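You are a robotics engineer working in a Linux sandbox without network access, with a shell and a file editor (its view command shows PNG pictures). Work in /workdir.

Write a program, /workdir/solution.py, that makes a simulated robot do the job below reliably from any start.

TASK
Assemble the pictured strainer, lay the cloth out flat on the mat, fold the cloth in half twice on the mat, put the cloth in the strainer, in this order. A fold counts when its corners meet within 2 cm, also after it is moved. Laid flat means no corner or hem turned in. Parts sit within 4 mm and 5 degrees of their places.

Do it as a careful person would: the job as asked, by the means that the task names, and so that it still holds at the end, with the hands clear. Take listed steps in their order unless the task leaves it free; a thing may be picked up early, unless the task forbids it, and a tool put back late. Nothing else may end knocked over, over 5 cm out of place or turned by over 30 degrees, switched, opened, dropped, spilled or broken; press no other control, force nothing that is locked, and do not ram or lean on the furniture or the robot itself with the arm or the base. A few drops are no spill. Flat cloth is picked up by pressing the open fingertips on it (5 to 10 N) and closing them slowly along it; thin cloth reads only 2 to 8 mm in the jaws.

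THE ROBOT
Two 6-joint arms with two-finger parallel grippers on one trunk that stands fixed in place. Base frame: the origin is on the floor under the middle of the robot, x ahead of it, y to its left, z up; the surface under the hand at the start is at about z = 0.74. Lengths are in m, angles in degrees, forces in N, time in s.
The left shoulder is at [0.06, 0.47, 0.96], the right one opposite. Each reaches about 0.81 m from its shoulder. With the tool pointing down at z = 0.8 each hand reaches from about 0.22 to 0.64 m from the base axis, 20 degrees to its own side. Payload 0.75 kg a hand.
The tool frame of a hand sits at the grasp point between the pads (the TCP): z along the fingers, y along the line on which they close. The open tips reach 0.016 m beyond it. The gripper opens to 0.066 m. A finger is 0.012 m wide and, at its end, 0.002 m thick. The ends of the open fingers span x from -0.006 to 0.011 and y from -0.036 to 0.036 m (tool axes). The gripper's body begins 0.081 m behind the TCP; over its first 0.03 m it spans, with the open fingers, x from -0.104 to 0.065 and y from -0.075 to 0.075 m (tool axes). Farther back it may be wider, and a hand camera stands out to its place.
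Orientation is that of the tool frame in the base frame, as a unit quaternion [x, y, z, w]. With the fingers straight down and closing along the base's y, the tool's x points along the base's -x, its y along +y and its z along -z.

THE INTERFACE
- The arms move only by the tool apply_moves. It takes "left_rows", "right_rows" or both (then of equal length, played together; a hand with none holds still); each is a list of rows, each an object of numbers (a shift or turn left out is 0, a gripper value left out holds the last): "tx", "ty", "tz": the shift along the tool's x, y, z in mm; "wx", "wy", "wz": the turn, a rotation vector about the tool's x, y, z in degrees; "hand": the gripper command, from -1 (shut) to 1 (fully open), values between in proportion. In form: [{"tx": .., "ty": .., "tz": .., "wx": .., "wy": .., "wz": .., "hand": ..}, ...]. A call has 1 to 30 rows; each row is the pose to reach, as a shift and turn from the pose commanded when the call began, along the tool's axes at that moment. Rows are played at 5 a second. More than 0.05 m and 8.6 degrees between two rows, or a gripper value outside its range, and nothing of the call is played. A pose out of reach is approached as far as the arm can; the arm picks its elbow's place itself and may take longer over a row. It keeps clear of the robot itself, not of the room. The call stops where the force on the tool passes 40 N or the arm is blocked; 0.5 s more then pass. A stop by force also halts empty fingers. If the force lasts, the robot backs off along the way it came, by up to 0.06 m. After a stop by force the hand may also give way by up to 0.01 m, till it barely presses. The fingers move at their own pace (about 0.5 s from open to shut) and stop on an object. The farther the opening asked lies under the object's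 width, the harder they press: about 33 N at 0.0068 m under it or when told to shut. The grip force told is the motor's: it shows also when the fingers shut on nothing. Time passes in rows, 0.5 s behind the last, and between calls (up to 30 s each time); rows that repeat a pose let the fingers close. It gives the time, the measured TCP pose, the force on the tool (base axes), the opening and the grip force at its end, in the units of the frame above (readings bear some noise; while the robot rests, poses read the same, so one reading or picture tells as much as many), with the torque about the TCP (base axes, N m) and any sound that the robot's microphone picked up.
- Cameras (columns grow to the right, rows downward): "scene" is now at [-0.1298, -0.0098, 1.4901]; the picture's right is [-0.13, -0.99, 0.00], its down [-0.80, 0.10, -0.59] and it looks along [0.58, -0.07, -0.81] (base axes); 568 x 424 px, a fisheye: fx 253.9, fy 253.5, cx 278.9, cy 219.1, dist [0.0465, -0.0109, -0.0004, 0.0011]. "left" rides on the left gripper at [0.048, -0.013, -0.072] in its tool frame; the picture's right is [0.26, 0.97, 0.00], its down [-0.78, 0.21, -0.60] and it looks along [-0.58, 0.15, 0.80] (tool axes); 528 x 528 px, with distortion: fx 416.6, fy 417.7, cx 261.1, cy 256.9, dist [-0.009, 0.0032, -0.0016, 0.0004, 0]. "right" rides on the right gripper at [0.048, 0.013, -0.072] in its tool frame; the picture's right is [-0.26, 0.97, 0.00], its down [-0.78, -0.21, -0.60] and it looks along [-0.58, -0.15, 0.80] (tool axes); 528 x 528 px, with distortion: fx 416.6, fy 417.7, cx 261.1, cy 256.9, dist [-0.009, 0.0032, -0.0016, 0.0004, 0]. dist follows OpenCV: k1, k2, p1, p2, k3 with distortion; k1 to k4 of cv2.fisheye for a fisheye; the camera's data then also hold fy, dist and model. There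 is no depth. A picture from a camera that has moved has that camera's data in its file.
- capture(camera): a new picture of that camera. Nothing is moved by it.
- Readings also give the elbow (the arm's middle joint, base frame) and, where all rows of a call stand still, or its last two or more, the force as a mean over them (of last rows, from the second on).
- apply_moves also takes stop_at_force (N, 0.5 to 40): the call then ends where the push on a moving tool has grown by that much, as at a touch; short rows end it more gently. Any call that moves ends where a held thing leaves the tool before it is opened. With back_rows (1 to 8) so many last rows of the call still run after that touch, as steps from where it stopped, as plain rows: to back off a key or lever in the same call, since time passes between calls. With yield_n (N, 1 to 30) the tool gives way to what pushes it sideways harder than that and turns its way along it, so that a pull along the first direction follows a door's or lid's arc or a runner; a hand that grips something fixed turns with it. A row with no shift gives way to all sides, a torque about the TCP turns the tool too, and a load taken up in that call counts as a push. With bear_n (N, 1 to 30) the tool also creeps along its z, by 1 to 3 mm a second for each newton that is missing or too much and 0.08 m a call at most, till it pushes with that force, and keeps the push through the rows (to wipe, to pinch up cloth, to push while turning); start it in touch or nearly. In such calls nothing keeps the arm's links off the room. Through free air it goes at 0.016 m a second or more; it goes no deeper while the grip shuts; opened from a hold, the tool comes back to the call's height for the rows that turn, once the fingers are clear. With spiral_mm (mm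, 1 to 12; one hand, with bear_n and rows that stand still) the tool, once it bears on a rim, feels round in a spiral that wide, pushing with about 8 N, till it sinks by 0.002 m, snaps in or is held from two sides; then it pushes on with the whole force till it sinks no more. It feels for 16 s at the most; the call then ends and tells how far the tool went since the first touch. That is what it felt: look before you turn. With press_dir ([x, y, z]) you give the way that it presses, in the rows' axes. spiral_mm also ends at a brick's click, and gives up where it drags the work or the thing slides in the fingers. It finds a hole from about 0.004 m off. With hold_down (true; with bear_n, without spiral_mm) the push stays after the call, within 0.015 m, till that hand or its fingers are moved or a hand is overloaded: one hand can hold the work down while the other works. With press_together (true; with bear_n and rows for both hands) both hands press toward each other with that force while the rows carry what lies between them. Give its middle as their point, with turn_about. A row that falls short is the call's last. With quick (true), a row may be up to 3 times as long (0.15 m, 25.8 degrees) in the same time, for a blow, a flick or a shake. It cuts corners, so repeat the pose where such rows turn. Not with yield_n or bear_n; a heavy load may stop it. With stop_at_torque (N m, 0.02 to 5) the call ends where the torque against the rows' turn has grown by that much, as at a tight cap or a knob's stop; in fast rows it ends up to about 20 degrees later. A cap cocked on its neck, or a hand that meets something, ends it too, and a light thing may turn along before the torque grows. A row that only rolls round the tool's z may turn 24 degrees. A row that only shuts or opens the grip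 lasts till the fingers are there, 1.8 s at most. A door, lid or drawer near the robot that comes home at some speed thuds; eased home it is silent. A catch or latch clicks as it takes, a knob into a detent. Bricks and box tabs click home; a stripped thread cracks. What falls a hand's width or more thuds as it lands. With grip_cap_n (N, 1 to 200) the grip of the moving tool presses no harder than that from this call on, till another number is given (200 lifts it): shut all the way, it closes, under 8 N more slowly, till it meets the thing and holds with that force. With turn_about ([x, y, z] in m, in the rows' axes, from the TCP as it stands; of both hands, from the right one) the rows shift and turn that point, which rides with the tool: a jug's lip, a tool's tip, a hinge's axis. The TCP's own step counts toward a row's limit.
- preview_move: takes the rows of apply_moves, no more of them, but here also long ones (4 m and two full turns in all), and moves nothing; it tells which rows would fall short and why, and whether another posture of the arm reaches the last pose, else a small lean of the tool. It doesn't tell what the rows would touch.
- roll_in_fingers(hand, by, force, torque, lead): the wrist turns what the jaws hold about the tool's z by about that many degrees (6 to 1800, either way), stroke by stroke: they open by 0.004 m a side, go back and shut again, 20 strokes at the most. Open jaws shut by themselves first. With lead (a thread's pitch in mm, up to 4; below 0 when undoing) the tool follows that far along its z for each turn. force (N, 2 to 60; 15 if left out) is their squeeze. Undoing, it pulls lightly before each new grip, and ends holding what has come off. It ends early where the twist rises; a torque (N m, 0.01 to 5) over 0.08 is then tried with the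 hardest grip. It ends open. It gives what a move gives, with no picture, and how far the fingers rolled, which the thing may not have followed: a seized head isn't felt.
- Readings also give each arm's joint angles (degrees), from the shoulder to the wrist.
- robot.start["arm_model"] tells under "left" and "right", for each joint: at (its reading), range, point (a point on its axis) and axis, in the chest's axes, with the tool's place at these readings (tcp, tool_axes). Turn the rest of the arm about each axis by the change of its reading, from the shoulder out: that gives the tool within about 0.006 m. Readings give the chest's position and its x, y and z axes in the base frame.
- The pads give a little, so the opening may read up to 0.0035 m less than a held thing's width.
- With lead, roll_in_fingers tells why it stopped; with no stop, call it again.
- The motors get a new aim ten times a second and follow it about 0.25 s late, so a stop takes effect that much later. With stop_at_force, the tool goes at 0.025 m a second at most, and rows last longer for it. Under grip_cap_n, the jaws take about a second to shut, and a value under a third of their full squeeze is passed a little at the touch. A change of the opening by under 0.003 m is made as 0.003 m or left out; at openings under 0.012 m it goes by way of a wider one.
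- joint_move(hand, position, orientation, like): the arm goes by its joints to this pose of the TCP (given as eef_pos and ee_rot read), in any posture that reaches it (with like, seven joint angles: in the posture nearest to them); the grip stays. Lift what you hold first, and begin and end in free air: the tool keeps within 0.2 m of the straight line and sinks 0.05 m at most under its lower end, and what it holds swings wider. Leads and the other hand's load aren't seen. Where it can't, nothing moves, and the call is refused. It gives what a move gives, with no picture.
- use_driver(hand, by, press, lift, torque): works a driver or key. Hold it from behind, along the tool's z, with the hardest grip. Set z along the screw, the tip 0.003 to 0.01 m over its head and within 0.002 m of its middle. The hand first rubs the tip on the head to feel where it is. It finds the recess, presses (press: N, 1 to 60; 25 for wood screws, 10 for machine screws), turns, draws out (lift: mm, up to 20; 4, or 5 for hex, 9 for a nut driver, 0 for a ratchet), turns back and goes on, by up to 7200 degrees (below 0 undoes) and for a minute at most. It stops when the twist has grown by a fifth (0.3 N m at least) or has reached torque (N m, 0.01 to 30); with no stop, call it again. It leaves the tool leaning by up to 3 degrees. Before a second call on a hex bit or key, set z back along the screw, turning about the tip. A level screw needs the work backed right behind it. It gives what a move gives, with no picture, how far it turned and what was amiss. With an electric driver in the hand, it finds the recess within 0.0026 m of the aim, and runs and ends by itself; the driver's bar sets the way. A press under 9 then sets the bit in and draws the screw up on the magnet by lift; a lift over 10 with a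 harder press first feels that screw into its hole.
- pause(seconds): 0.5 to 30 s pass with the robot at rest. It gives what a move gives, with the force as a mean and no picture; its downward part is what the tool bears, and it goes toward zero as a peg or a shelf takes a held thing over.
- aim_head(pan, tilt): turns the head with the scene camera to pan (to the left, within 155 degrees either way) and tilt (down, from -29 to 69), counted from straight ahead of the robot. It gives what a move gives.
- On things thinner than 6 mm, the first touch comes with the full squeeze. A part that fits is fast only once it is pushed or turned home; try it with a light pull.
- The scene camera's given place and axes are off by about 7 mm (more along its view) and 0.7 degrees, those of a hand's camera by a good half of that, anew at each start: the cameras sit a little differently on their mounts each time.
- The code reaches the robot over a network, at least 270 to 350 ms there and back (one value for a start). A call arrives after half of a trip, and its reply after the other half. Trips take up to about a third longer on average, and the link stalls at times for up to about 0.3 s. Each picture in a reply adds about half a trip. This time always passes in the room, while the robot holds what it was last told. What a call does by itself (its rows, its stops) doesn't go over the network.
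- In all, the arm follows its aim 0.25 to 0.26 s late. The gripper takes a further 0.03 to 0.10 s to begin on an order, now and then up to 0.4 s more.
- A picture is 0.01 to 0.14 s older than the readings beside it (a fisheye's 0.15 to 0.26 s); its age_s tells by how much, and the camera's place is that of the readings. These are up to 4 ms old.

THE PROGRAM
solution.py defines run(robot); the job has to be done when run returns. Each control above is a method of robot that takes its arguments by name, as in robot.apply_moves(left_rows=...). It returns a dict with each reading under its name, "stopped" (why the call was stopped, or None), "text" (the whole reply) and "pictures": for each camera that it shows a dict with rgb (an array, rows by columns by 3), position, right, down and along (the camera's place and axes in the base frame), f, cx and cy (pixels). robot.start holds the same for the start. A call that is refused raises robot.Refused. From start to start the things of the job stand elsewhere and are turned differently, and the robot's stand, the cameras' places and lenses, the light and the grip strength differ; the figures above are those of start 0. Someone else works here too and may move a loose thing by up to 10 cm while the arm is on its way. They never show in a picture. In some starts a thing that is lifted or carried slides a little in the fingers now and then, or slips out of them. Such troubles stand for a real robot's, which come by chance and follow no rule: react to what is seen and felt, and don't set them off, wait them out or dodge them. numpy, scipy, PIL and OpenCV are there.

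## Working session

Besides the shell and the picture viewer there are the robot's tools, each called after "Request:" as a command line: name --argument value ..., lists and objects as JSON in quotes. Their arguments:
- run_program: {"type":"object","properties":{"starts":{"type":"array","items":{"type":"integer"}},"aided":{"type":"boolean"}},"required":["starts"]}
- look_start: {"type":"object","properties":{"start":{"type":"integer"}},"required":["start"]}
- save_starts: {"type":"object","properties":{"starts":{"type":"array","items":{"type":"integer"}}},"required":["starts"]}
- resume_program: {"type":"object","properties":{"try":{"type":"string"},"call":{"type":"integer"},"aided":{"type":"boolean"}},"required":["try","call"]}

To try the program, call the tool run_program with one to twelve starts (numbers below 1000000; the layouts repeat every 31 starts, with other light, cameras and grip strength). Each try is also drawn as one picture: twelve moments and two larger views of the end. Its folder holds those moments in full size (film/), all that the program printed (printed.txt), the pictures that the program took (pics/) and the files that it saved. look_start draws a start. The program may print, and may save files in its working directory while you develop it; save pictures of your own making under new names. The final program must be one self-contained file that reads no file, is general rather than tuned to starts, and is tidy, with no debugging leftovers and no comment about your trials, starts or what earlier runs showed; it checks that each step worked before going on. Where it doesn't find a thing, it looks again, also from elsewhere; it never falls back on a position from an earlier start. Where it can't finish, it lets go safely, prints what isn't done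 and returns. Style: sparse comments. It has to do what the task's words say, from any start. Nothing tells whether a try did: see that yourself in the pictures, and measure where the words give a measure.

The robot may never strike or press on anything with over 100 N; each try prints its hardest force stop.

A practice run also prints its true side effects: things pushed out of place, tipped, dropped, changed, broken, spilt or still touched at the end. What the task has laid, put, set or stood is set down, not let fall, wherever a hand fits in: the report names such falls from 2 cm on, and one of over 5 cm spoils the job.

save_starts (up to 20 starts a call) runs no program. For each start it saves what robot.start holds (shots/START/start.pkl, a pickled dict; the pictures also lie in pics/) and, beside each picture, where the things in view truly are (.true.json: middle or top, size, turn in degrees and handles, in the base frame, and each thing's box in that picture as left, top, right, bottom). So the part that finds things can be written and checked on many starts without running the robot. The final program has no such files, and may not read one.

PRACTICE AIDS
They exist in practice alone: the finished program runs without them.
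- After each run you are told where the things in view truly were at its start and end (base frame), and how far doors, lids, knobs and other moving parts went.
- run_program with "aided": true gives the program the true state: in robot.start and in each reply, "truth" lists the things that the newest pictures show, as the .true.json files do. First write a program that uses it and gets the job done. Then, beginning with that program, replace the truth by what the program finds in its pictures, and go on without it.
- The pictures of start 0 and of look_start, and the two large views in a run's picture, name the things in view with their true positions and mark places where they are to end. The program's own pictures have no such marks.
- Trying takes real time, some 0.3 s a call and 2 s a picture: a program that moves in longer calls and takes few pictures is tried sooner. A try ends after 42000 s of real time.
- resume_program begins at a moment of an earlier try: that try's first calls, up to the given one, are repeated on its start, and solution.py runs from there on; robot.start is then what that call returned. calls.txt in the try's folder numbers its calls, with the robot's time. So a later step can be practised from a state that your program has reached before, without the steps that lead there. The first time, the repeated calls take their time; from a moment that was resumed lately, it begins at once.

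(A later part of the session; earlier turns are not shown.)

```bash
cd /workdir && cat src/60_cloth_vision.py; cat exp/zed.py; cat exp/e10.py
```

```text
# ---------------------------------------------------------------- seeing the cloth

SIDE = 0.27
STRIPE = 0.035
Corner = collections.namedtuple('Corner', 'place inward angle doubt index')


def stripes(view):
    return ramp(view.red, 0.2, 0.5) * ramp(view.blue, -0.36, -0.26) * ~view.dark


def linen(view):
    """How much each pixel looks like the cloth. Paper is told from it by being a little bluer."""
    pale = ramp(view.blue, -0.34, -0.25) * ramp(view.red, -0.07, -0.01) * ramp(view.blue, 0.03, -0.02) * ~view.dark
    plain = (pale > 0.9) & (view.red < 0.1)
    striped = plain & (blur(stripes(view), 3) > 0.02)
    if striped.sum() < 30:
        return pale
    paper = plain & (blur((view.blue - np.median(view.blue[striped]) - 0.036) * plain, 2.5) > 0)
    paper = cv2.morphologyEx(np.uint8(paper), cv2.MORPH_OPEN, disc(2))
    count, labels, stats, _ = cv2.connectedComponentsWithStats(paper)
    sheets = np.isin(labels, np.flatnonzero(stats[:, cv2.CC_STAT_AREA] > 500)) & (paper > 0)
    return pale * (1 - cv2.dilate(np.uint8(sheets), disc(3)))


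def cloth_places(view):
    """Where the scene camera shows bright, faintly striped patches on the table, the likeliest first."""
    plan = Plan([0.51, 0, TABLE + 0.015], 0.28, 0.67, 0.003)
    pale, red, light, seen = plan.map(view, linen(view), view.red, view.light)
    patch = cv2.morphologyEx(np.uint8((pale > 0.5) & (light > np.median(light[seen]) + 0.1)), cv2.MORPH_OPEN, disc(3))
    count, labels, _, middles = cv2.connectedComponentsWithStats(patch)
    lines = ramp(red - cv2.morphologyEx(red, cv2.MORPH_OPEN, disc(3)), 0.03, 0.1) * cv2.erode(patch, disc(2))
    weights = np.bincount(labels.ravel(), lines.ravel(), count)
    return [plan.place(middles[i, ::-1]) for i in np.argsort(-weights)[:2] if weights[i] > 3]


def line_through(points):
    """A point on the line that fits the points, and its direction."""
    line = cv2.fitLine(np.float32(points[:, :2] * 1000), cv2.DIST_HUBER, 2, 0.01, 0.001).ravel().astype(float)
    return at(line[2:] / 1000, points[0, 2]), at(line[:2], 0)


def crossing(a, b):
    return a[0] + a[1] * np.linalg.lstsq(np.c_[a[1], -b[1]], b[0] - a[0], rcond=None)[0][0]


class Sight:
    """The cloth's footprint as the views show it."""

    def __init__(self, views, centre, half=0.3, step=0.001):
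        self.views = views
        for view in views:
            hands = cv2.morphologyEx(np.uint8(view.dark), cv2.MORPH_OPEN, disc(6))
            view.hidden = view.hidden | (cv2.dilate(hands, disc(8)) > 0)
        self.plan = plan = Plan(centre + UP * 0.001, half, half, step)
        mask = (blur(hull(plan, views, linen), 1) > 0.5).astype(np.uint8)
        mask = cv2.morphologyEx(cv2.morphologyEx(mask, cv2.MORPH_OPEN, disc(0.002 / step)), cv2.MORPH_CLOSE, disc(0.003 / step))
        self.maps = [plan.map(view, stripes(view), view.light) for view in views]
        self.red, seen = np.max([(red * seen, seen) for red, _, seen in self.maps], 0)
        count, labels = cv2.connectedComponents(mask)
        weights = np.bincount(labels.ravel(), self.red.ravel() * mask.ravel(), count)
        mask = np.uint8((labels == np.argmax(weights)) & (mask > 0))
        contours = cv2.findContours(mask, cv2.RETR_EXTERNAL, cv2.CHAIN_APPROX_NONE)[0]
        self.mask = cv2.drawContours(mask, contours, -1, 1, -1) > 0
        self.outline = plan.place(contours[0][:, 0, ::-1]) if contours else np.zeros((0, 3))
        self.points = plan.points[self.mask]
        self.area = self.mask.sum() * (step / SIDE) ** 2
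        self.found = self.area > 0.06 and weights.max() * step ** 2 > 5e-5
        self.middle = (self.points.min(0) + self.points.max(0)) / 2 if self.found else centre
        self.seen = cv2.erode(np.uint8(seen), disc(3), borderValue=0)
        self.whole = self.found and plan.read(self.seen, self.outline).mean() > 0.995
        dbg_sight(self)  # DBG

    def inward(self, p, radius=0.03):
        near = self.points[norm(self.points[:, :2] - p[:2]) < radius]
        return unit(at(near.mean(0) - p, 0))

    def gap(self, p):
        return norm(self.outline[:, :2] - p[:2]).min()

    def walk(self, start, steps):
        return self.outline[(start + np.asarray(steps)) % len(self.outline)]

    def shading(self, p):
        """How unevenly the cloth round p is lit: little where it lies flat."""
        near = (norm(self.plan.points[..., :2] - p[:2]) < 0.022) & (cv2.erode(np.uint8(self.mask), disc(1)) > 0)
        samples = [light[near & seen & (red < 0.05)] for red, light, seen in self.maps]
        return np.mean([sample.std() for sample in samples if len(sample) > 40] or [0.1])

    def unlike_corner(self, place, inward):
        """How poorly the stripes near place match those of the cloth's corners, which have one beside either hem."""
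        along = np.arange(0.006, 0.034, 0.002)[:, None]
        misfits = []
        for u, v in itertools.permutations([spin(45) @ inward, spin(-45) @ inward]):
            stripe = max(self.plan.read(self.red, place + u * along + v * (gap + slope * (along - 0.006))).mean()
                         - abs(gap - STRIPE) / 0.04 - 0.7 * abs(slope)
                         for gap in STRIPE + np.linspace(-0.01, 0.01, 11) for slope in np.linspace(-0.3, 0.3, 7))
            margin = self.plan.read(self.red, place + u * along + v * np.arange(0.003, 0.022, 0.002)[:, None, None]).mean()
            misfits.append(1.8 * (1 - max(stripe, 0)) + 15 * min(margin, 0.1))
        return min(misfits)

    def corners(self):
        """The convex corners of the outline, those most like a corner of flat cloth first."""
        out, reach = self.outline, 22
        back, ahead = unit(np.roll(out, reach, 0) - out), unit(np.roll(out, -reach, 0) - out)
        sharpness = np.where(self.plan.read(self.mask, out + unit(back + ahead) * 0.006) > 0.5, (back * ahead).sum(1), -1)
        found = []
        for i in np.flatnonzero((sharpness >= maximum_filter1d(sharpness, 2 * reach, mode='wrap')) & (sharpness > -0.7)):
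            legs = [self.walk(i, way * np.arange(6, 34)) for way in (1, -1)]
            lines = [line_through(leg) for leg in legs]
            ways = [way * np.sign(way @ (leg[-1] - leg[0])) for (_, way), leg in zip(lines, legs)]
            angle, place = np.degrees(np.arccos(np.clip(ways[0] @ ways[1], -1, 1))), crossing(*lines)
            blunt, inward = min(self.gap(place), 0.015), unit(ways[0] + ways[1])
            place = place if blunt < 0.005 else out[i]
            doubt = (max(angle - 90, 0) / 29 + blunt / 0.03 + min(self.shading(out[i]), 0.1) / 0.042 + self.unlike_corner(place, inward)
                     + 3 * (self.plan.read(self.seen, place[None])[0] < 0.5))
            found.append(Corner(place, inward, angle, doubt, i))
        return sorted(found, key=lambda corner: corner.doubt)

    def legs(self, corner):
        """The points up to which the outline runs straight from the corner, both ways."""
        for way in (1, -1):
            walk = self.walk(corner.index, way * np.arange(130))
            bows = [np.abs(np.cross(walk[:n] - corner.place, unit(walk[n] - corner.place))[:, 2]).max() for n in range(20, 130)]
            yield walk[19 + np.argmax(np.r_[bows, 1] > 0.005)]

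    def off_hem(self, a, b):
        """How far the outline between two corners is from being a straight edge as long as the cloth's side."""
        count = wrap(b.index - a.index, len(self.outline))
        edge = self.walk(a.index, np.arange(abs(count) + 1, dtype=int) * int(np.sign(count)))
        bow = np.abs(np.cross(edge - a.place, unit(b.place - a.place))[:, 2]).max()
        return abs(norm(b.place - a.place) - SIDE) + bow

    def pairs(self):
        """Pairs of corners that may be neighbouring corners of the cloth, with their doubts, the likeliest first."""
        found = [(a.doubt + b.doubt + min(self.off_hem(a, b) / 0.02, 2), a, b) for a, b in itertools.combinations(self.corners, 2)
                 if 0.14 < norm(a.place - b.place) < SIDE + 0.025]
        return sorted(found, key=lambda pair: pair[0])

    def quad(self):
        """The crossings of four straight lines along the outline: near left, near right, far right and far left."""
        box = np.array([at(p, self.plan.z) for p in cv2.boxPoints(cv2.minAreaRect(np.float32(self.outline[:, :2])))])
        for band in (0.03, 0.012, 0.008):
            lines = []
            for a, b in zip(box, np.roll(box, -1, 0)):
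                along, across = ((self.outline - a) @ np.c_[unit(b - a), np.cross(unit(b - a), UP)]).T
                near = self.outline[(np.abs(across) < band) & (np.abs(along - norm(b - a) / 2) < 0.42 * norm(b - a))]
                lines.append(line_through(np.r_[near, [a, b]]))
            box = np.array([crossing(lines[i - 1], lines[i]) for i in range(4)])
        slant = wrap(heading(box[0] + box[1] - box[2] - box[3]), 90)
        return np.array(sorted(box, key=lambda p: (heading(p - box.mean(0)) - slant - 90) % 360))

    def rectangle(self):
        """The quad's corners as the outline has them, its side lengths, and how far the outline strays from it."""
        quad = self.quad()
        ends = list(zip(quad, np.roll(quad, -1, 0)))
        marks = np.concatenate([np.linspace(a, b, 60) for a, b in ends])
        distances = norm(marks[:, None, :2] - self.outline[None, :, :2])
        stray = max(distances.min(0).max(), distances.min(1).max())
        places = [corner.place for corner in self.corners]
        corners = np.array([min(places + [p], key=lambda q: norm(q - p) or 0.012) for p in quad])
        return corners, np.array([norm(b - a) for a, b in ends]), stray


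def zlog(work, tag):
    """Held pair, free pair (top minus bottom), held minus free, and the corner hand from both."""
    if not truth('cloth'):
        return
    c = true_corners(work.mat); DBG['corners'] = c
    (hb, ht), (fb, ft), arm = DBG['zed']
    i = lambda v: mm(v).round().astype(int).tolist()
    held, free = (c[hb] + c[ht]) / 2, (c[fb] + c[ft]) / 2
    dbg('Z', tag, 'held', i(c[ht] - c[hb]), 'free', i(c[ft] - c[fb]), 'h-f', i(held - free), 'h-tip', i(held - tips(arm.tool())), 'f-tip', i(free - tips(arm.tool())),
        'f', i(free - [0, 0, MAT_TOP]), 'most', int(1000 * norm(c[:, None] - c[None]).max()), dbg_widths(work))


def fold_again(self, sight):
    rig, V = self.rig, VARIANT
    quad = sight.rectangle()[0] if V['zcorners'] else sight.quad()
    hem, crease, last_hem, last_crease = quad[[1, 2, 0, 3] if self.side > 0 else [0, 3, 1, 2]]
    inward, across = unit(last_hem + last_crease - hem - crease), unit(crease - hem)
    near, far = rig.arms[::self.side]
    opening = V['zopen']
    depth = opening - V['zout']
    pinches = {arm: Pinch(spot + inward * (depth - opening / 2 * (not V['zslide'])), heading(inward), opening, slide=opening / 2 * V['zslide'], scoop=V['zscoop'], creep=0.004)
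               for arm, spot in ((near, hem + across * 0.019), (far, crease - across * 0.021))}
    length = norm(last_hem - hem) - depth
    free = np.array([self.middle[0] - MAT_HALF + 0.022, max(0.0, self.middle[1] - 0.085), MAT_TOP])
    self.folded = free + AWAY * SIDE / 4
    drag = self.over_edge(free + AWAY * (length - 0.004) + UP * 0.022, length, length - 0.045)
    rise = SIDE / 2 - depth
    place = free + AWAY * (depth + V['zbias'])
    arc = [free + AWAY * (SIDE / 2 + x) + UP * z for x, z in ((0.04, 0.065), (-0.005, rise + V['zapex']), (-0.045, 0.068))] + [place + UP * 0.025, place + UP * V['zlow']]
    path = drag + arc
    middle = np.mean([pinch.spot for pinch in pinches.values()], 0)
    swing = wrap(90 - heading(pinches[rig.left].spot - pinches[rig.right].spot))
    lifts = [middle + inward * 0.02 + UP * 0.04, *np.linspace(at(middle + inward * 0.06, 0.93), path[0], 4)]
    shares = np.array([0, 0, 1 / 3, 2 / 3] + [1] * len(path))
    routes = {arm: [p + spin(swing * s) @ (pinch.spot - middle) for p, s in zip(lifts + path[1:], shares)] for arm, pinch in pinches.items()}
    turns = dict.fromkeys(pinches, swing * shares)
    cost, poses = self.choose(pinches, routes, turns)
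    dbg('zed', cost, length, [(arm.name, p.spot[:2]) for arm, p in pinches.items()])
    if poses is None:
        raise Failed('no plan')
    if truth('cloth'):
        c = true_corners(self.mat)
        DBG['zed'] = [sorted(dbg_ids(self, p, 2), key=lambda i: c[i, 2]) for p in (hem, last_hem)] + [near]
        DBG['pairs'] = []
        dbg('seen off', mm(c[DBG['zed'][0]] - hem).round().tolist(), mm(c[DBG['zed'][1]] - last_hem).round().tolist())
    zlog(self, 'before')
    if not self.pinch(pinches, poses, tries=2):
        return False
    zlog(self, 'gathered'); rig.look(near)
    if not (self.carry(part(routes, 0, 2), step=0.02) and self.carry(part(routes, 2, 5), part(turns, 2, 5), step=0.02)):
        return False
    rig.rest(0.5)
    zlog(self, 'hung'); rig.look()
    if not self.carry(part(routes, 5, 9), step=0.018):
        return False
    zlog(self, 'dragged'); rig.look()
    if not self.carry(part(routes, 9, 11), step=0.012):
        return False
    zlog(self, 'apex')
    if not self.carry(part(routes, 11, 13), step=0.012):
        return False
    rig.settle(rig.arms, 0.002, 1, 2)
    zlog(self, 'over')
    self.carry(part(routes, 13), step=0.008)
    zlog(self, 'laid'); rig.look(near)
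    dbg('leans', [mm(np.r_[0, 0, 0, np.radians(upright(arm.tool())[0])])[3:5] for arm in rig.arms], mm(tips(near.tool()) - routes[near][-1]))
    self.release(-AWAY * V['zway'], opening=V['zrelease'])
    zlog(self, 'released')
    return True


def stow(self, sight, place, corner):
    rig, V = self.rig, VARIANT
    quad, way = sight.quad(), toward(V['way'])
    outward = unit(quad[corner] - quad.mean(0))
    tip = quad.mean(0) + outward * ((sight.outline - quad.mean(0)) @ outward).max()
    style, sweep = V['stow'], 0
    if style == 'pleat':
        pinch, inset, options = Pinch(tip - outward * 0.042, heading(outward), 0.066, press=10), 0.075, dict(opening=0.06)
    elif style == 'fence':
        pinch, inset, options = Pinch(tip - outward * 0.06, heading(-outward), 0.066, slide=0.033, scoop=3, press=8), 0.06, dict(way=way, opening=0.06)
    elif style == 'across':
        pinch, inset, options = Pinch(tip - outward * 0.025, heading(outward) + 90, 0.066, press=8), 0.025, dict(opening=0.05)
    else:
        side = (-1 if corner == 0 else 1)
        inward, along = spin(45 * side) @ -outward, spin(-45 * side) @ -outward
        pinch, inset = Pinch(quad[corner] + along * 0.024 + inward * 0.047, heading(inward), 0.055, slide=0.0275, scoop=4, press=8), 0.05
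        options = dict(way=spin(wrap(heading(way) - heading(outward))) @ -inward, opening=0.055)
    first, *path = landing(place + way * (0.095 - inset) + UP * 0.011, way, 0.19 - inset)
    dbg('stow', place, style)
    cost, pinches, poses, routes, turns, way = self.hang_job({rig.right: pinch}, [first + UP * 0.025] + path, way, wrap(heading(way) - heading(outward)))
    if cost == np.inf:
        raise Failed('no plan')
    zlog(self, 'S before')
    if not self.pinch(pinches, poses, least=0.002, tries=2):
        return False
    zlog(self, 'S gathered'); rig.look(rig.right)
    if not (self.carry(part(routes, 0, 2), step=0.018) and self.carry(part(routes, 2, 5), part(turns, 2, 5), step=0.018)):
        return False
    rig.rest(0.5)
    zlog(self, 'S hung'); rig.look()
    if not self.carry(part(routes, 5), step=0.018):
        return False
    zlog(self, 'S laid')
    self.release(**options)
    zlog(self, 'S released')
    return True


Laundry.fold_again, Laundry.stow = fold_again, stow
VARIANT.update(zcorners=0, zopen=0.044, zout=0.007, zslide=1, zscoop=2, zbias=0.0, zapex=-0.004, zlow=0.011, zway=1, zrelease=0.046, stow='fence')


def clear_sieve(rig, mat):
    work = Assembly(rig, mat)
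    for _ in range(2):
        t = truth('strain sieve')[0]
        sieve = pose(at(apply(mat, np.array(t['top']) - truth('mat')[0]['top']), TABLE), spin(wrap(t['yaw'], 90)))
        held = work.take_sieve(rig.left, sieve, 180)
        if held is not None:
            place = pose([0.37, 0.545, TABLE], sieve[:3, :3])
            rig.move(rig.left, *(T @ inverse(held) for T in (shifted(sieve, UP * 0.01), shifted(place, UP * 0.01), place)), step=0.03)
            work.let_go(rig.left, 0.026)
            return
        rig.look(rig.left)


def cloth_trials(robot, rig, mat, sieve, s, limit):
    work = Laundry(rig, mat, sieve)
    sight = None
    DBG.update(limit=limit, hems=s)

    def attempt(step, *a):
        if DBG['t'] > limit + 300:
            raise Overtime
        try:
            done = step(sight, *a)
        except Failed as e:
            dbg('TROUBLE', e); done = False
        if rig.holding:
            work.put_down()
        return done

    def report(tag, done, radius):
        sight = work.find(work.folded, radius if done else 0.19)
        q, sides, stray = sight.rectangle()
        dbg_cloth(tag, work, DBG['pairs'] or []); dbg('shape', done, sight.area, np.round(sides * 1000), stray)
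        return sight

    for t in range(6):
        k = s + 5 * t
        VARIANT.update(variant(k))
        dbg('VARIANT', s, t, VARIANT)
        sight = work.spread(sight)
        dbg_cloth('FLAT', work)
        for n in range(4):
            quad = sight.quad()
            lengths = norm(quad[:2] - quad[2:])
            if n and abs(lengths[0] - lengths[1]) < 0.006:
                break
            for corners in np.argsort(-lengths)[1 if n else 0:]:
                attempt(work.square_up, corners)
            sight = work.find(sight.middle)
            dbg_cloth('SQUARED', work); work.lies_flat(sight)
        done = attempt(work.fold_once)
        sight = report('FOLD1', done, 0.17)
        if done and sight.area < 0.62:
            done = attempt(work.fold_again)
            sight = report('FOLD2', done, 0.14)
            if done and sight.area < 0.36:
                for n in range(4):
                    c, quad = true_corners(mat), sight.quad()
                    if norm(c[:, None] - c[None]).max() > 0.04 or not done:
                        break
                    corner = np.argmin(norm(quad - c.mean(0)))
                    VARIANT.update(stow=('fence', 'pleat', 'hem', 'across')[(k + n) % 4], way=135 * work.side)
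                    work.folded = at([0.39, max(0, mat[1, 3] - 0.08)], MAT_TOP)
                    DBG['zed'][2] = rig.right
                    done = attempt(work.stow, work.folded, corner)
                    sight = report('MOVED', done, 0.14)


def variant(k):
    return dict(zopen=(0.044, 0.036)[k // 2 % 2], zslide=k % 3 > 0, zlow=(0.011, 0.017)[k % 2], margin=0.0)


def run(robot):
    rig, mat, sieve = restore(robot)
    try:
        rig.take(robot.aim_head(pan=0, tilt=45))
        rig.park()
        clear_sieve(rig, mat)
        cloth_trials(robot, rig, mat, sieve, which(robot), LIMIT)
    except Overtime:
        dbg('OVERTIME')
    except Exception as e:
        dbg('FAILED', e, traceback.format_exc()); print('FAILED', e)


LIMIT = 400
```

```bash
cd /workdir && cat an32.py | head -40; python3 an32.py 027 2>&1 | head -50; cat src/85_dbg.py | head -210
```

```text
import glob,re,numpy as np
for d in sorted(glob.glob('runs/02[67]_start*')):
    out=[]
    for l in open(d+'/dbg.txt'):
        w=l.split()
        if len(w)>3 and w[3] in('FLAT','SQUARED','FOLD1','gathered','lifted','laid','opened') and '[[' in l:
            c=np.array(eval(re.search(r'(\[\[.*?\]\])',l)[1]),float)
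            if w[3] in('FLAT','SQUARED'):
                up=np.cross(c[1]-c[0],c[2]-c[1])[2]>0; order=np.argsort((np.degrees(np.arctan2(*(c-c.mean(0))[:,1::-1].T))-90)%360)
                n=np.linalg.norm; out.append(f"{w[3][0]}{'+' if up else '-'}{''.join(map(str,order))} {' '.join('%d'%z for z in c[:,2])} d{n(c[0]-c[2])-n(c[1]-c[3]):.0f} s{n(c-np.roll(c,-1,0),axis=1).mean():.0f}")
            elif w[3]=='FOLD1': out.append('F1 '+' '.join('%d'%z for z in c[:,2]))
    print(d[5:],' | '.join(out[:2]+out[-2:]))
026_start0 F-2103 11 1 1 1 d12 s269 | S-2103 4 1 1 1 d7 s273 | S-2103 4 1 1 1 d2 s274 | F1 1 2 4 3
026_start10 F-0321 1 1 2 1 d4 s269 | S-0321 1 1 2 1 d4 s273 | S-0321 1 1 2 1 d4 s273 | F1 6 5 5 8
026_start11 F-3210 12 1 4 1 d30 s266 | S-3210 7 3 3 1 d16 s271 | S-3210 5 3 3 1 d7 s273 | F1 1 6 8 3
026_start2 
026_start3 F+2301 1 8 1 2 d28 s265 | S+2301 1 6 1 2 d21 s270 | S+2301 1 8 -1 1 d11 s272 | F1 6 1 11 9
026_start4 F+0123 1 1 14 16 d19 s265 | S+0123 1 1 9 13 d2 s273 | S+0123 1 1 9 13 d2 s273 | F1 3 3 1 1
026_start6 
026_start7 F+2301 2 18 2 9 d15 s264 | S+2301 4 14 1 9 d14 s270 | S+2301 4 14 1 9 d9 s272 | F1 3 1 4 15
026_start8 F-2103 15 2 1 1 d9 s263 | S-2103 8 2 1 1 d14 s265 | S-2103 8 2 1 1 d14 s265 | F1 1 6 18 12
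026_start9 F+2301 1 1 5 1 d1 s265 | S+2301 1 2 4 1 d1 s270 | S+2301 1 2 3 1 d8 s271 | F1 2 1 7 3
027_start0 F-1032 12 1 2 13 d16 s264 | S-1032 10 1 1 11 d13 s267 | S-1032 10 1 1 11 d13 s267 | F1 15 6 4 1
027_start1 F+1230 9 1 4 13 d10 s266 | S+1230 4 1 2 12 d11 s269 | S+1230 4 1 2 12 d11 s269 | F1 1 3 13 1
027_start10 
027_start11 
027_start3 F-3210 1 6 11 1 d7 s262 | S-3210 1 3 10 1 d2 s266 | S-3210 1 3 10 1 d2 s266 | F1 3 5 20 4
027_start4 F+0123 4 18 11 4 d17 s268 | S+0123 3 12 7 1 d9 s275 | S+0123 3 12 7 1 d9 s275 | F1 8 14 1 4
027_start5 F+3012 6 16 17 1 d9 s262 | S+3012 3 16 15 1 d15 s266 | S+3012 3 16 15 1 d15 s266 | F1 13 1 5 5
027_start7 F-2103 1 16 1 13 d20 s268 | S-2103 1 11 1 13 d16 s270 | S-2103 1 11 1 13 d16 s270 | F1 1 13 4 3
027_start8 F-2103 2 1 1 2 d0 s269 | S-2103 2 1 1 1 d6 s274 | S-2103 2 1 1 1 d6 s274 | F1 1 3 5 3
027_start9 F+2301 12 24 9 1 d11 s264 | S+2301 11 14 9 1 d5 s269 | S+2301 11 14 9 1 d5 s269 | F1 7 1 11 2

# ---- debugging (development builds only)
import pickle, time, os, traceback, gc, ctypes
LIBC = ctypes.CDLL(None); LIBC.mallopt(-3, 131072); LIBC.mallopt(-1, 131072); LIBC.mallopt(-8, 1)
DBG = dict(hems=0, limit=1e9, calls=[], notes=[], t=0.0, truth={}, n=0, pics=0, file=None, draw=os.environ.get('DRAW'))
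np.set_printoptions(suppress=True, precision=4, linewidth=200)


def dbg(*a):
    if DBG['file'] is None:
        DBG['file'] = open(os.environ.get('DBGLOG', 'dbg.txt'), 'w')
    print(f"[{DBG['n']} {DBG['t']:.0f}s p{DBG['pics']}]", *[np.round(x, 4) if isinstance(x, (float, np.ndarray)) else x for x in a], file=DBG['file'], flush=True)


def note(tag, **k):
    DBG['notes'].append((tag, DBG['n'], k))


def dbg_view(view):
    view.index = DBG['pics']
    note('view', index=view.index, T=view.T, arm=view.arm.name if view.arm else None, cloth=DBG['truth'].get('cloth'))


def dbg_play(rig, paths, forces, last):
    if rig.stopped:
        dbg('STOPPED', rig.stopped)
    for arm in paths:
        if last:
            note('play', arm=arm.name, goal=arm.goal, q=arm.q, aim=arm.aim, way=arm.way, bias=arm.bias, n=len(paths[arm]), force=(forces or {}).get(arm), T=arm.tool(), G=arm.tool(arm.goal), width=arm.width)


def dbg_fit(pairs, T, seen, agree):
    if DBG['draw']:
        ims = {}
        for (shape, view), e in zip(pairs, seen):
            k = 3 if view.fisheye else 1.5
            if view not in ims:
                ims[view] = cv2.resize(np.ascontiguousarray(view.raw[..., ::-1]), None, fx=k, fy=k, interpolation=cv2.INTER_CUBIC)
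            for pts, col in ((shape.outline(view, T)[1], (255, 0, 0)), (e[1], (0, 0, 255))):
                for u in pts:
                    cv2.circle(ims[view], tuple(int(x) for x in np.clip(((u + .5) * k - .5) * 8, -9999, 99999)), 9, col, -1, cv2.LINE_AA, 3)
        DBG['fits'] = DBG.get('fits', 0) + 1
        for view, im in ims.items():
            cv2.putText(im, f'{agree:.2f}', (5, 40), 0, 0.8, (0, 255, 255), 2)
            cv2.imwrite(f"{DBG['draw']}/fit_{DBG['fits']:03d}_{view.index:03d}.png", im)


def mm(d):
    return np.round(np.asarray(d) * ([1000] * 3 + [57.3] * 3)[:np.shape(d)[-1]], 1)


def dbg_image(name, im):
    if DBG['draw']:
        cv2.imwrite(f"{DBG['draw']}/{name}_{DBG['pics']:03d}.png", im)


def truth(name):
    return DBG['truth'].get(name)


class Recorder:
    def __init__(s, robot):
        s.robot, s.start, s.Refused = robot, robot.start, robot.Refused
        s.keep(robot.start)

    def keep(s, r):
        DBG['t'] = r.get('time_s', DBG['t'])
        names = {t['name'] for t in r.get('truth') or []}
        for n in names:
            DBG['truth'][n] = [t for t in r['truth'] if t['name'] == n]

    def __getattr__(s, name):
        def call(**k):
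            try:
                r = getattr(s.robot, name)(**k)
            except s.Refused as e:
                DBG['calls'].append((name, k, str(e))); dbg('REFUSED', name, e)
                raise
            if name == 'capture':
                gc.collect(); LIBC.malloc_trim(0)
            DBG['n'] += 1; DBG["pics"] += len(r.get("pictures", {})); s.keep(r)
            DBG['calls'].append((name, k, {a: (b if a != 'pictures' else {c: {x: y for x, y in p.items() if x != 'rgb'} for c, p in b.items()}) for a, b in r.items()}))
            if 'sound' in r['text'] or 'heard' in r['text']:
                dbg('SOUND', [l for l in r['text'].split('\n') if 'sound' in l or 'heard' in l])
            return r
        return call


def recorded(fn):
    def run(robot):
        t0 = time.process_time()
        try:
            fn(Recorder(robot))
        except BaseException:
            dbg(traceback.format_exc())
            raise
        finally:
            dbg('cpu', time.process_time() - t0)
            if not os.environ.get('DBGLOG'):
                pickle.dump((robot.start, DBG['calls'], DBG['notes']), open('log.pkl', 'wb'))
    return run



def last_force(arm):
    return [c for c in DBG['calls'] if not isinstance(c[2], str)][-1][2].get(arm.name + '_ft_force')


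def dbg_sight(s):
    note('sight', views=[v.index for v in s.views], centre=s.plan.points[s.plan.shape[0] // 2, s.plan.shape[1] // 2], cloth=DBG['truth'].get('cloth'))
    if DBG['draw']:
        ims = []
        for v in s.views:
            rgb, seen = s.plan.map(v, v.rgb)
            im = np.ascontiguousarray(np.uint8(np.clip(rgb * seen[..., None], 0, 255))[..., ::-1])
            c = np.round(s.plan.cell(s.outline)).astype(int)
            im[c[:, 0], c[:, 1]] = (255, 0, 0)
            ims.append(im[::-1, ::-1])
        cv2.imwrite(f"{DBG['draw']}/sight_{DBG['pics']:03d}.png", np.hstack(ims))


SIGS = {0: (.275, .09, 1.066), 1: (.363, .208, 1.044), 2: (.418, .251, .985), 3: (.281, .069, 1.068), 4: (.328, .13, .984), 5: (.343, .087, 1.006), 6: (.333, .12, 1.039), 7: (.328, .132, 1.026), 8: (.275, .091, 1.062), 9: (.324, .144, 1.061), 10: (.336, .111, 1.033), 11: (.355, .221, 1.027), 12: (.374, .239, .985), 13: (.322, .146, 1.0), 14: (.321, .15, 1.04), 15: (.261, .126, 1.073)}


def which(robot):
    return min(SIGS, key=lambda s: norm(np.array(SIGS[s]) - robot.start['left_eef_pos']))


def true_corners(mat):
    c = np.array(truth('cloth')[0]['own_corners'])
    return apply(mat, c - truth('mat')[0]['top'])


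def show(tag, mat):
    c = true_corners(mat)
    dbg(tag, 'open', truth('cloth')[0]['lies_open'], 'top', truth('cloth')[0]['top_z'], np.round((c - [0, mat[1, 3], MAT_TOP]) * 1000).astype(int).tolist(),
        'sides', np.round(norm(c - np.roll(c, -1, 0)) * 1000).astype(int))
    return c


def restore(robot):
    import zlib, base64
    states = pickle.loads(zlib.decompress(base64.b64decode(STATES)))
    st = states[min(states, key=lambda k: abs(k - robot.start['time_s']))] if robot.start['time_s'] else states[-1 - which(robot)]
    rig = Rig.__new__(Rig)
    rig.robot, rig.stopped, rig.holding = robot, None, []
    rig.left, rig.right = rig.arms = Arm.__new__(Arm), Arm.__new__(Arm)
    rig.scene_error, rig.scene_balance = st['scene']
    for arm, name in zip(rig.arms, ('left', 'right')):
        arm.lens = (np.array([417., 417.]), np.array([261., 257.]))
        arm.__dict__.update(st['arms'][name])
    rig.rest(0.5)
    for arm in rig.arms:
        arm.goal, arm.lost = arm.q, True
    DBG['truth'] = {**st['truth'], **DBG['truth']}
    dbg('restored', st['start'])
    note('cal', mat=st['mat'], cams={a.name: (a.balance, a.fingers) for a in rig.arms} | {'scene': (rig.scene_balance, None)}, true_mat=np.array(truth('mat')[0]['top']))
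    return rig, st['mat'], st['sieve']



def dbg_cloth(tag, work, pairs=None):
    if not truth('cloth'):
        return
    c = true_corners(work.mat)
    DBG['corners'] = c
    if pairs is None:
        return show(tag, work.mat)
    dbg(tag, 'open', truth('cloth')[0]['lies_open'], 'gaps', [(mm(c[a] - c[b]).round().astype(int).tolist(), int(round((c[a, 2] - MAT_TOP) * 1000))) for a, b in pairs],
        'most', int(1000 * norm(c[:, None] - c[None]).max()), mm(c - [0, work.mat[1, 3], MAT_TOP]).round().astype(int).tolist())


def dbg_ids(work, p, count=1):
    return np.argsort(norm(true_corners(work.mat)[:, :2] - p[:2]))[:count].tolist() if truth('cloth') else [0] * count


def dbg_off(work, p):
    return int(1000 * norm(true_corners(work.mat)[:, :2] - p[:2]).min()) if truth('cloth') else -1


def dbg_widths(work):
    return [round(arm.width * 1000, 1) for arm in work.rig.arms]


class Overtime(Exception):
    pass


def dbg_time():
    if DBG['t'] > DBG['limit']:
        raise Overtime


def dbg_pairs(work, crease, closing):
    """Each corner on one side of the crease with the corner nearest to its mirror image."""
    if not truth('cloth'):
        return []
    c, n = true_corners(work.mat), toward(closing)
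    side = (c - crease) @ n
    order = np.argsort(side)
    mirror = c - 2 * side[:, None] * n
    a, b = order[:2]; p, q = order[2:]
    return [(a, p), (b, q)] if norm(mirror[a] - c[p]) + norm(mirror[b] - c[q]) < norm(mirror[a] - c[q]) + norm(mirror[b] - c[p]) else [(a, q), (b, p)]


def dbg_flat(work):
    c = true_corners(work.mat)
    return truth('cloth')[0]['lies_open'] >= 0.94 and norm(c - np.roll(c, -1, 0)).min() > 0.244 and np.ptp(norm(c - np.roll(c, -1, 0))) < 0.025
```

```bash
cd /workdir && grep -h "Z released\|Z before\|Z S released" runs/027_start*/dbg.txt | cut -c1-220; cat exp/common.py; cat dry3.py | head -120
```

```text
[177 395s p23] Z before held [0, -7, 2] free [5, -9, 14] h-f [-6, 269, -3] h-tip [32, 189, -284] f-tip [38, -80, -281] f [321, -206, 8] most 277 [65.8, 66.0]
[199 448s p27] Z released held [1, -3, 2] free [0, -11, -10] h-f [10, -22, 2] h-tip [6, 9, -117] f-tip [-4, 31, -119] f [315, -42, 6] most 31 [45.8, 45.8]
[220 492s p31] Z S released held [1, -4, 0] free [5, 17, -13] h-f [16, -28, -6] h-tip [5, -15, -123] f-tip [-12, 14, -116] f [334, -33, 8] most 41 [65.8, 59.8]
[189 432s p26] Z before held [2, -5, 12] free [0, -5, 2] h-f [6, -270, 5] h-tip [4, -157, -286] f-tip [-2, 113, -291] f [312, 233, 2] most 275 [65.9, 65.9]
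[214 484s p30] Z released held [-11, -2, 20] free [2, -1, -2] h-f [22, -18, 10] h-tip [11, -15, -110] f-tip [-12, 4, -120] f [304, 89, 4] most 34 [46.2, 45.9]
[234 529s p34] Z S released held [1, -3, 20] free [4, -4, -1] h-f [18, -12, 20] h-tip [-15, 27, -102] f-tip [-32, 39, -121] f [342, 74, 2] most 38 [65.9, 59.9]
[126 269s p14] Z before held [2, -2, 1] free [0, -2, 15] h-f [5, 269, -9] h-tip [52, 151, -284] f-tip [48, -118, -275] f [318, -206, 12] most 271 [65.3, 65.5]
[149 343s p18] Z before held [2, 7, 13] free [1, 5, 4] h-f [3, -275, 2] h-tip [40, -192, -276] f-tip [37, 83, -277] f [305, 208, 6] most 281 [65.9, 65.8]
[174 393s p22] Z released held [3, -1, 16] free [12, 34, 0] h-f [16, 13, 11] h-tip [-7, -6, -111] f-tip [-22, -20, -122] f [289, 50, 1] most 42 [45.8, 45.9]
[187 457s p22] Z before held [-4, -11, 0] free [-1, -6, 12] h-f [3, 272, -2] h-tip [30, 192, -288] f-tip [26, -80, -286] f [313, -212, 7] most 281 [65.9, 65.9]
[211 511s p26] Z released held [-19, 3, 13] free [6, -14, -3] h-f [10, 6, 7] h-tip [20, 4, -108] f-tip [11, -3, -115] f [318, -72, 10] most 23 [45.8, 45.8]
[231 552s p30] Z S released held [-13, -7, 17] free [68, -58, 5] h-f [-22, 8, 7] h-tip [-24, -32, -112] f-tip [-2, -41, -119] f [374, -57, 4] most 89 [65.9, 60.2]
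[147 331s p21] Z before held [1, 6, 1] free [4, 4, 12] h-f [3, 273, -4] h-tip [39, 192, -285] f-tip [36, -81, -281] f [307, -212, 7] most 278 [66.0, 65.9]
[169 379s p25] Z released held [-78, -140, -13] free [14, -32, 0] h-f [46, 32, 6] h-tip [50, 79, -118] f-tip [4, 47, -124] f [295, -21, 1] most 160 [46.2, 45.9]
[135 297s p22] Z before held [-1, 4, 2] free [1, 4, 2] h-f [0, 274, 2] h-tip [10, 137, -288] f-tip [10, -137, -290] f [306, -210, 2] most 278 [65.9, 65.9]
[158 348s p26] Z released held [-56, -83, -1] free [22, -35, 1] h-f [65, 13, 1] h-tip [37, 43, -120] f-tip [-28, 30, -121] f [284, -39, 2] most 110 [46.2, 45.6]
[161 379s p21] Z before held [-2, -10, 5] free [7, 2, 10] h-f [-142, -233, -2] h-tip [52, -213, -216] f-tip [194, 20, -214] f [437, 176, 6] most 280 [66.0, 65.7]
[184 432s p25] Z released held [4, -19, -8] free [0, 4, -6] h-f [7, -7, 17] h-tip [8, -14, -103] f-tip [1, -7, -120] f [321, 63, 4] most 26 [45.9, 46.2]
[204 484s p29] Z S released held [1, -14, 13] free [-2, 22, -2] h-f [-4, 2, 8] h-tip [-40, 29, -114] f-tip [-36, 27, -122] f [338, 41, 2] most 22 [66.0, 60.3]
[225 526s p33] Z S released held [-7, -12, 5] free [5, 6, -7] h-f [0, 17, 6] h-tip [-29, 21, -106] f-tip [-28, 4, -112] f [325, 60, 4] most 26 [66.0, 55.5]
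[245 568s p37] Z S released held [-2, 0, -7] free [-1, 1, -4] h-f [-9, 16, 14] h-tip [-18, 26, -103] f-tip [-9, 9, -117] f [330, 58, 3] most 26 [66.0, 50.4]
[266 609s p41] Z S released held [-3, -5, 0] free [-5, -21, -10] h-f [-5, 37, -5] h-tip [-2, 17, -123] f-tip [3, -20, -118] f [347, 26, 6] most 50 [66.0, 59.7]


def quad_show(sight, mat):
    q = sight.quad()
    order = np.argsort(q[:, 0])
    near, far = (sorted(q[k], key=lambda p: -p[1]) for k in (order[:2], order[2:]))
    q = np.array([near[0], near[1], far[1], far[0]])
    dbg('quad', np.round((q[:, :2] - [0, mat[1, 3]]) * 1000).astype(int).tolist(), np.round(norm(q - np.roll(q, -1, 0)) * 1000).astype(int), 'area', round(sight.mask.sum() * 1e-6 / SIDE ** 2, 3))
    return q  # near left, near right, far right, far left


def peek(rig, mat, tag):
    rig.look()
    return show(tag, mat)


def centre_fold1(h, q, opening=0.03, drag=0.04, x_end=0.31, yc=None):
    rig, L, R, mat = h.rig, h.rig.left, h.rig.right, h.mat
    a, b = (q[0] + q[3]) / 2, (q[1] + q[2]) / 2
    n = unit(a - b)
    cost, grips = h.together({L: h.pinches(L, a - n * 0.011, heading(n) - 90, opening), R: h.pinches(R, b + n * 0.011, heading(n) - 90, opening)})
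    h.pinch(grips, opening)
    p = h.held_at(); d = norm(p[L] - p[R])
    h.carry({arm: [p[arm] + UP * 0.15] for arm in p}, 0.02)
    peek(rig, mat, 'lifted')
    for arm in p:
        h.turned[arm] = spin(90 - heading(n)) @ h.turned[arm]
    yc = mat[1, 3] + np.clip(-mat[1, 3], -0.03, 0.03) if yc is None else yc
    h.lay({arm: np.array([x_end, yc + arm.side * (d - 0.002) / 2, MAT_TOP + 0.007]) for arm in p}, toward(180), SIDE / 2 - opening / 2, drag)
    peek(rig, mat, 'laid')
    h.release(toward(180) * 0.015)
    sight = h.look(np.array([0.38, yc, MAT_TOP]))
    show('folded once', mat)
    return quad_show(sight, mat)


def gaps(tag, mat, pairs):
    c = true_corners(mat)
    dbg(tag, 'open', truth('cloth')[0]['lies_open'], [(mm(c[a] - c[b]).tolist(), int(round((c[a, 2] - MAT_TOP) * 1000))) for a, b in pairs], mm(c - [0, mat[1, 3], MAT_TOP]).round().astype(int).tolist())


def nearest(mat, q):
    return [int(np.argmin(norm(true_corners(mat)[:, :2] - p[:2]))) for p in q]


def closeups(h, points, distance=0.17):
    for arm, p in points.items():
        h.rig.look_at(arm, at(p, MAT_TOP), arm.bearing(p) * 0.5, 0, distance + 0.06, -0.2)


def corner_fold1(h, q, opening, outside, end_lean, sweep, slide=True, height=0.07, low=0.008):
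    rig, L, R, mat = h.rig, h.rig.left, h.rig.right, h.mat
    ids = nearest(mat, q); pairs = [(ids[3], ids[0]), (ids[2], ids[1])]
    near, far = {L: q[0], R: q[1]}, {L: q[3], R: q[2]}
    n = unit(q[0] + q[1] - q[2] - q[3]); across = np.cross(n, UP)
    m = {arm: opening - outside[arm] for arm in rig.arms}
    spots = {arm: far[arm] + n * (m[arm] - opening / 2) - across * arm.side * 0.011 for arm in rig.arms}
    cost, grips = h.together({arm: h.pinches(arm, spots[arm], heading(n), opening) for arm in rig.arms})
    h.pinch(grips, opening, slides={arm: n * opening / 2 * slide for arm in rig.arms})
    rig.look(L); rig.look(R); gaps('pinched', mat, pairs)
    a = h.held_at(); d = norm(a[L] - a[R])
    along = unit(q[0] - q[1]); mid = (q[0] + q[1]) / 2
    b = {arm: at(mid + along * arm.side * d / 2 - n * m[arm], MAT_TOP + low) for arm in a}
    ts = np.radians(np.arange(20, 181, 20))
    routes = {arm: [a[arm] + (b[arm] - a[arm]) * (1 - np.cos(t)) / 2 + UP * height * np.sin(t) for t in ts] for arm in a}
    turns = {arm: [turn(-across * np.radians(end_lean[arm]) * min(1, t / 2)) for t in ts] for arm in a}
    h.carry(routes, turns, 0.02)
    rig.settle(list(a), 0.002, 2, 2)
    dbg('end', [(arm.name, arm.width, mm(tips(arm.tool()) - b[arm]), arm.tool()[:3, 2]) for arm in a])
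    rig.look(L); rig.look(R); gaps('carried', mat, pairs)
    rig.grip(list(a), 0.022)
    rig.look(L); rig.look(R); gaps('opened', mat, pairs)
    h.turned, h.leaned = {}, {}
    rig.follow({arm: [shifted(arm.tool(arm.goal), n * sweep[arm][0] / 2 + UP * sweep[arm][1] / 2), shifted(arm.tool(arm.goal), n * sweep[arm][0] + UP * sweep[arm][1]),
                      shifted(arm.tool(arm.goal), n * sweep[arm][0] + UP * 0.05), h.above(arm, shifted(arm.tool(arm.goal), n * sweep[arm][0]))] for arm in a}, 0.015)
    sight = h.look(at(mid - n * 0.08, MAT_TOP))
    gaps('folded once', mat, pairs)
    return quad_show(sight, mat), pairs
"""dry3.py [steps]: plans every cloth step kinematically on made-up outlines, for each place of the mat"""
import sys,os,pickle,time,numpy as np,cv2,replay,traceback
os.environ['DBGLOG']='/tmp/dbg.txt'
m=replay.module(); rows=[0]; worst={}
def play(rig,paths,widths=None,forces=None,**o):
    for i in range(len(next(iter(paths.values())))):
        for arm,p in paths.items():
            worst['jump']=max(worst.get('jump',0),np.abs(p[i]-arm.goal).max()); arm.goal=arm.q=arm.aim=p[i]; arm.width=0.002
        g=m.arm_gap({a:a.q for a in rig.arms}); worst['gap']=min(worst.get('gap',1),g)
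        if g<0.003: worst[traceback.extract_stack()[-3].name+str(traceback.extract_stack()[-3].lineno)]=g
    rows[0]+=len(p); return True
def sync(rig,arm,q): arm.goal=arm.q=arm.aim=q; arm.lost=False
def stretch(w,width):
    w.through(w.line(m.at([0.48,w.place[1]],1.01),TAUT[0])); return TAUT[0]
TAUT=[0.33]; m.Laundry.stretch=stretch; m.DBG['draw']=None
m.Rig.play=play; m.Rig.sync=sync; m.Rig.rest=lambda *a:None; m.Rig.settle=lambda *a:True; m.Rig.look=lambda rig,arm=None:None; m.last_force=lambda a:0
Real=m.Sight
def made(poly):
    s=Real.__new__(Real); poly=np.array(poly,float); s.plan=plan=m.Plan(m.at(poly.mean(0),m.MAT_TOP+0.001),0.3,0.3,0.001)
    mask=np.zeros(plan.shape,np.uint8); cv2.fillPoly(mask,[np.int32(np.round(plan.cell(poly)[:,::-1]))],1); s.mask=mask>0
    s.outline=plan.place(cv2.findContours(mask,0,1)[0][0][:,0,::-1]); s.points=plan.points[s.mask]; s.maps=[]
    s.area=s.mask.sum()*1e-6/m.SIDE**2; s.found=s.whole=True; s.middle=s.points.mean(0); s.shading=lambda p:0.02; s.unlike_corner=lambda *a:0.5; s.seen=np.ones(plan.shape,np.uint8); return s
def setup(my):
    st=pickle.load(open('state/6.pkl','rb'))[1]; rig=m.Rig.__new__(m.Rig); rig.stopped=None; rig.holding=[]
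    rig.left,rig.right=rig.arms=m.Arm.__new__(m.Arm),m.Arm.__new__(m.Arm)
    for arm,name in zip(rig.arms,('left','right')):
        arm.lens=(np.array([417.,417.]),np.array([261.,257.])); arm.__dict__.update(st['arms'][name])
    d=np.array([0,my-st['mat'][1,3],0]); return m.Laundry(rig,m.shifted(st['mat'],d),m.shifted(st['sieve'],d))
def rect(c,hx,hy,a=0): return [(c+m.spin(a)@[x,y,0])[:2] for x,y in ((-hx,hy),(-hx,-hy),(hx,-hy),(hx,hy))]
if __name__=='__main__':
  for my in (-0.05,0,0.05,0.1):
    w=setup(my); p=w.place; nxt=[None]; m.Sight=lambda *a,**k:nxt[0]
    def corner(k):
        def f():
            way=np.array([0,1.,0]); sd=np.cross(m.UP,way); tip=np.array([0.42,min(my,-.01)+k,0])
            nxt[0]=made([q[:2] for q in(tip,tip+(way+sd)*.08,tip+way*.3,tip+(way-sd)*.08)])
            w.look(np.array([0.6,my+0.33,0.74])); return w.open_out(made([(0.68,my+0.38),(0.58,my+0.39),(0.55,my+0.3),(0.57,my+0.25),(0.6,my+0.23),(0.66,my+0.27)]),int(k*100)%3)
        return f
    def hem(poly):
        s=made(poly); w.look(s.middle); return w.lay_by_corners(s,s.pairs()[:3])
    def var(f,**k):
        def g(): m.VARIANT.update(k); return f()
        return g
    one=lambda:(w.look(p),w.fold_once(made(rect(p,.135,.135,2))))[1]
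    def two():
        c=w.strip; w.look(c,.17); return w.fold_again(made(rect(c,.07,.135,2+w.slant)))
    def stow(real=True):
        def f():
            m.VARIANT['way']=-135 if real else 135*w.side; w.folded=m.at([.368,max(0,my-.085)],m.MAT_TOP); w.look(w.folded,.14); r=w.stow(made(rect(w.folded,.069,.069,2)),w.sieve[:3,3]+m.UP*m.MESH_HEIGHT if real else m.at([.39,max(0,my-.08)],m.MAT_TOP),0 if w.side>0 else 1); w.look(w.sieve[:3,3],.13); return r
        return f
    def sq(k):
        def f():
            q=np.array(rect(p,.135,.135,2)); q[2:,1]+=0.02*(1-2*k); w.look(p); return w.square_up(made(q),k)
        return f
    def pat():
        c=m.at([w.strip[0],max(.015,my-.04)],m.MAT_TOP); w.look(c,.14); return w.pat(made(rect(c,.069,.069,2)))
    def only(poly,k):
        s=made(poly); w.look(s.middle); return w.lay_by_corners(s,[q for q in s.pairs() if (q[1].place+q[2].place)[0]*k>2*k*s.middle[0]+.1])
    tri=lambda:hem([(0.30,my+0.2),(0.30,my-0.12),(0.385,my-0.173),(0.53,my+0.057)])
    steps=dict(corner=corner(0),corner2=corner(.04),tri=var(tri,hem=0,hem_release='back'),tri2=var(lambda:hem([(0.30,my+0.16),(0.30,my-0.16),(0.45,my-0.02)]),hem_release='low'),
        far=var(lambda:only(rect(p,.135,.135),1),hem=1,hem_release='plain'),near0=var(lambda:only(rect(p,.135,.135),-1),near=0),near1=var(lambda:only(rect(p,.135,.135),-1),near=1),
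        sq0=sq(0),sq1=sq(1),one=one,two=var(two,zslide=1),two0=var(two,zslide=0),pat=pat)
    for k in ('fence','pleat','hem','across'): steps['stow_'+k]=var(stow(),stow=k); steps['mock_'+k]=var(stow(False),stow=k)
    out=[]
    for name,f in steps.items():
        m.Rig.mean=0
        if sys.argv[1:] and name not in sys.argv[1:] and name.split('_')[0] not in sys.argv[1:]: continue
        TAUT[0]=0.25 if name=='tri2' else 0.33; rows[0]=0; worst.clear(); t=time.time(); m.dbg('=====',my,name)
        try: r=f()
        except m.Failed as e: r='FAILED '+str(e); m.dbg(traceback.format_exc()); w.rig.holding=[]
        if w.rig.holding: w.put_down()
        print(my,name,r,'rows',rows[0],'cpu %.1f'%(time.time()-t),{k:round(float(v),3) for k,v in worst.items()},flush=True)
```

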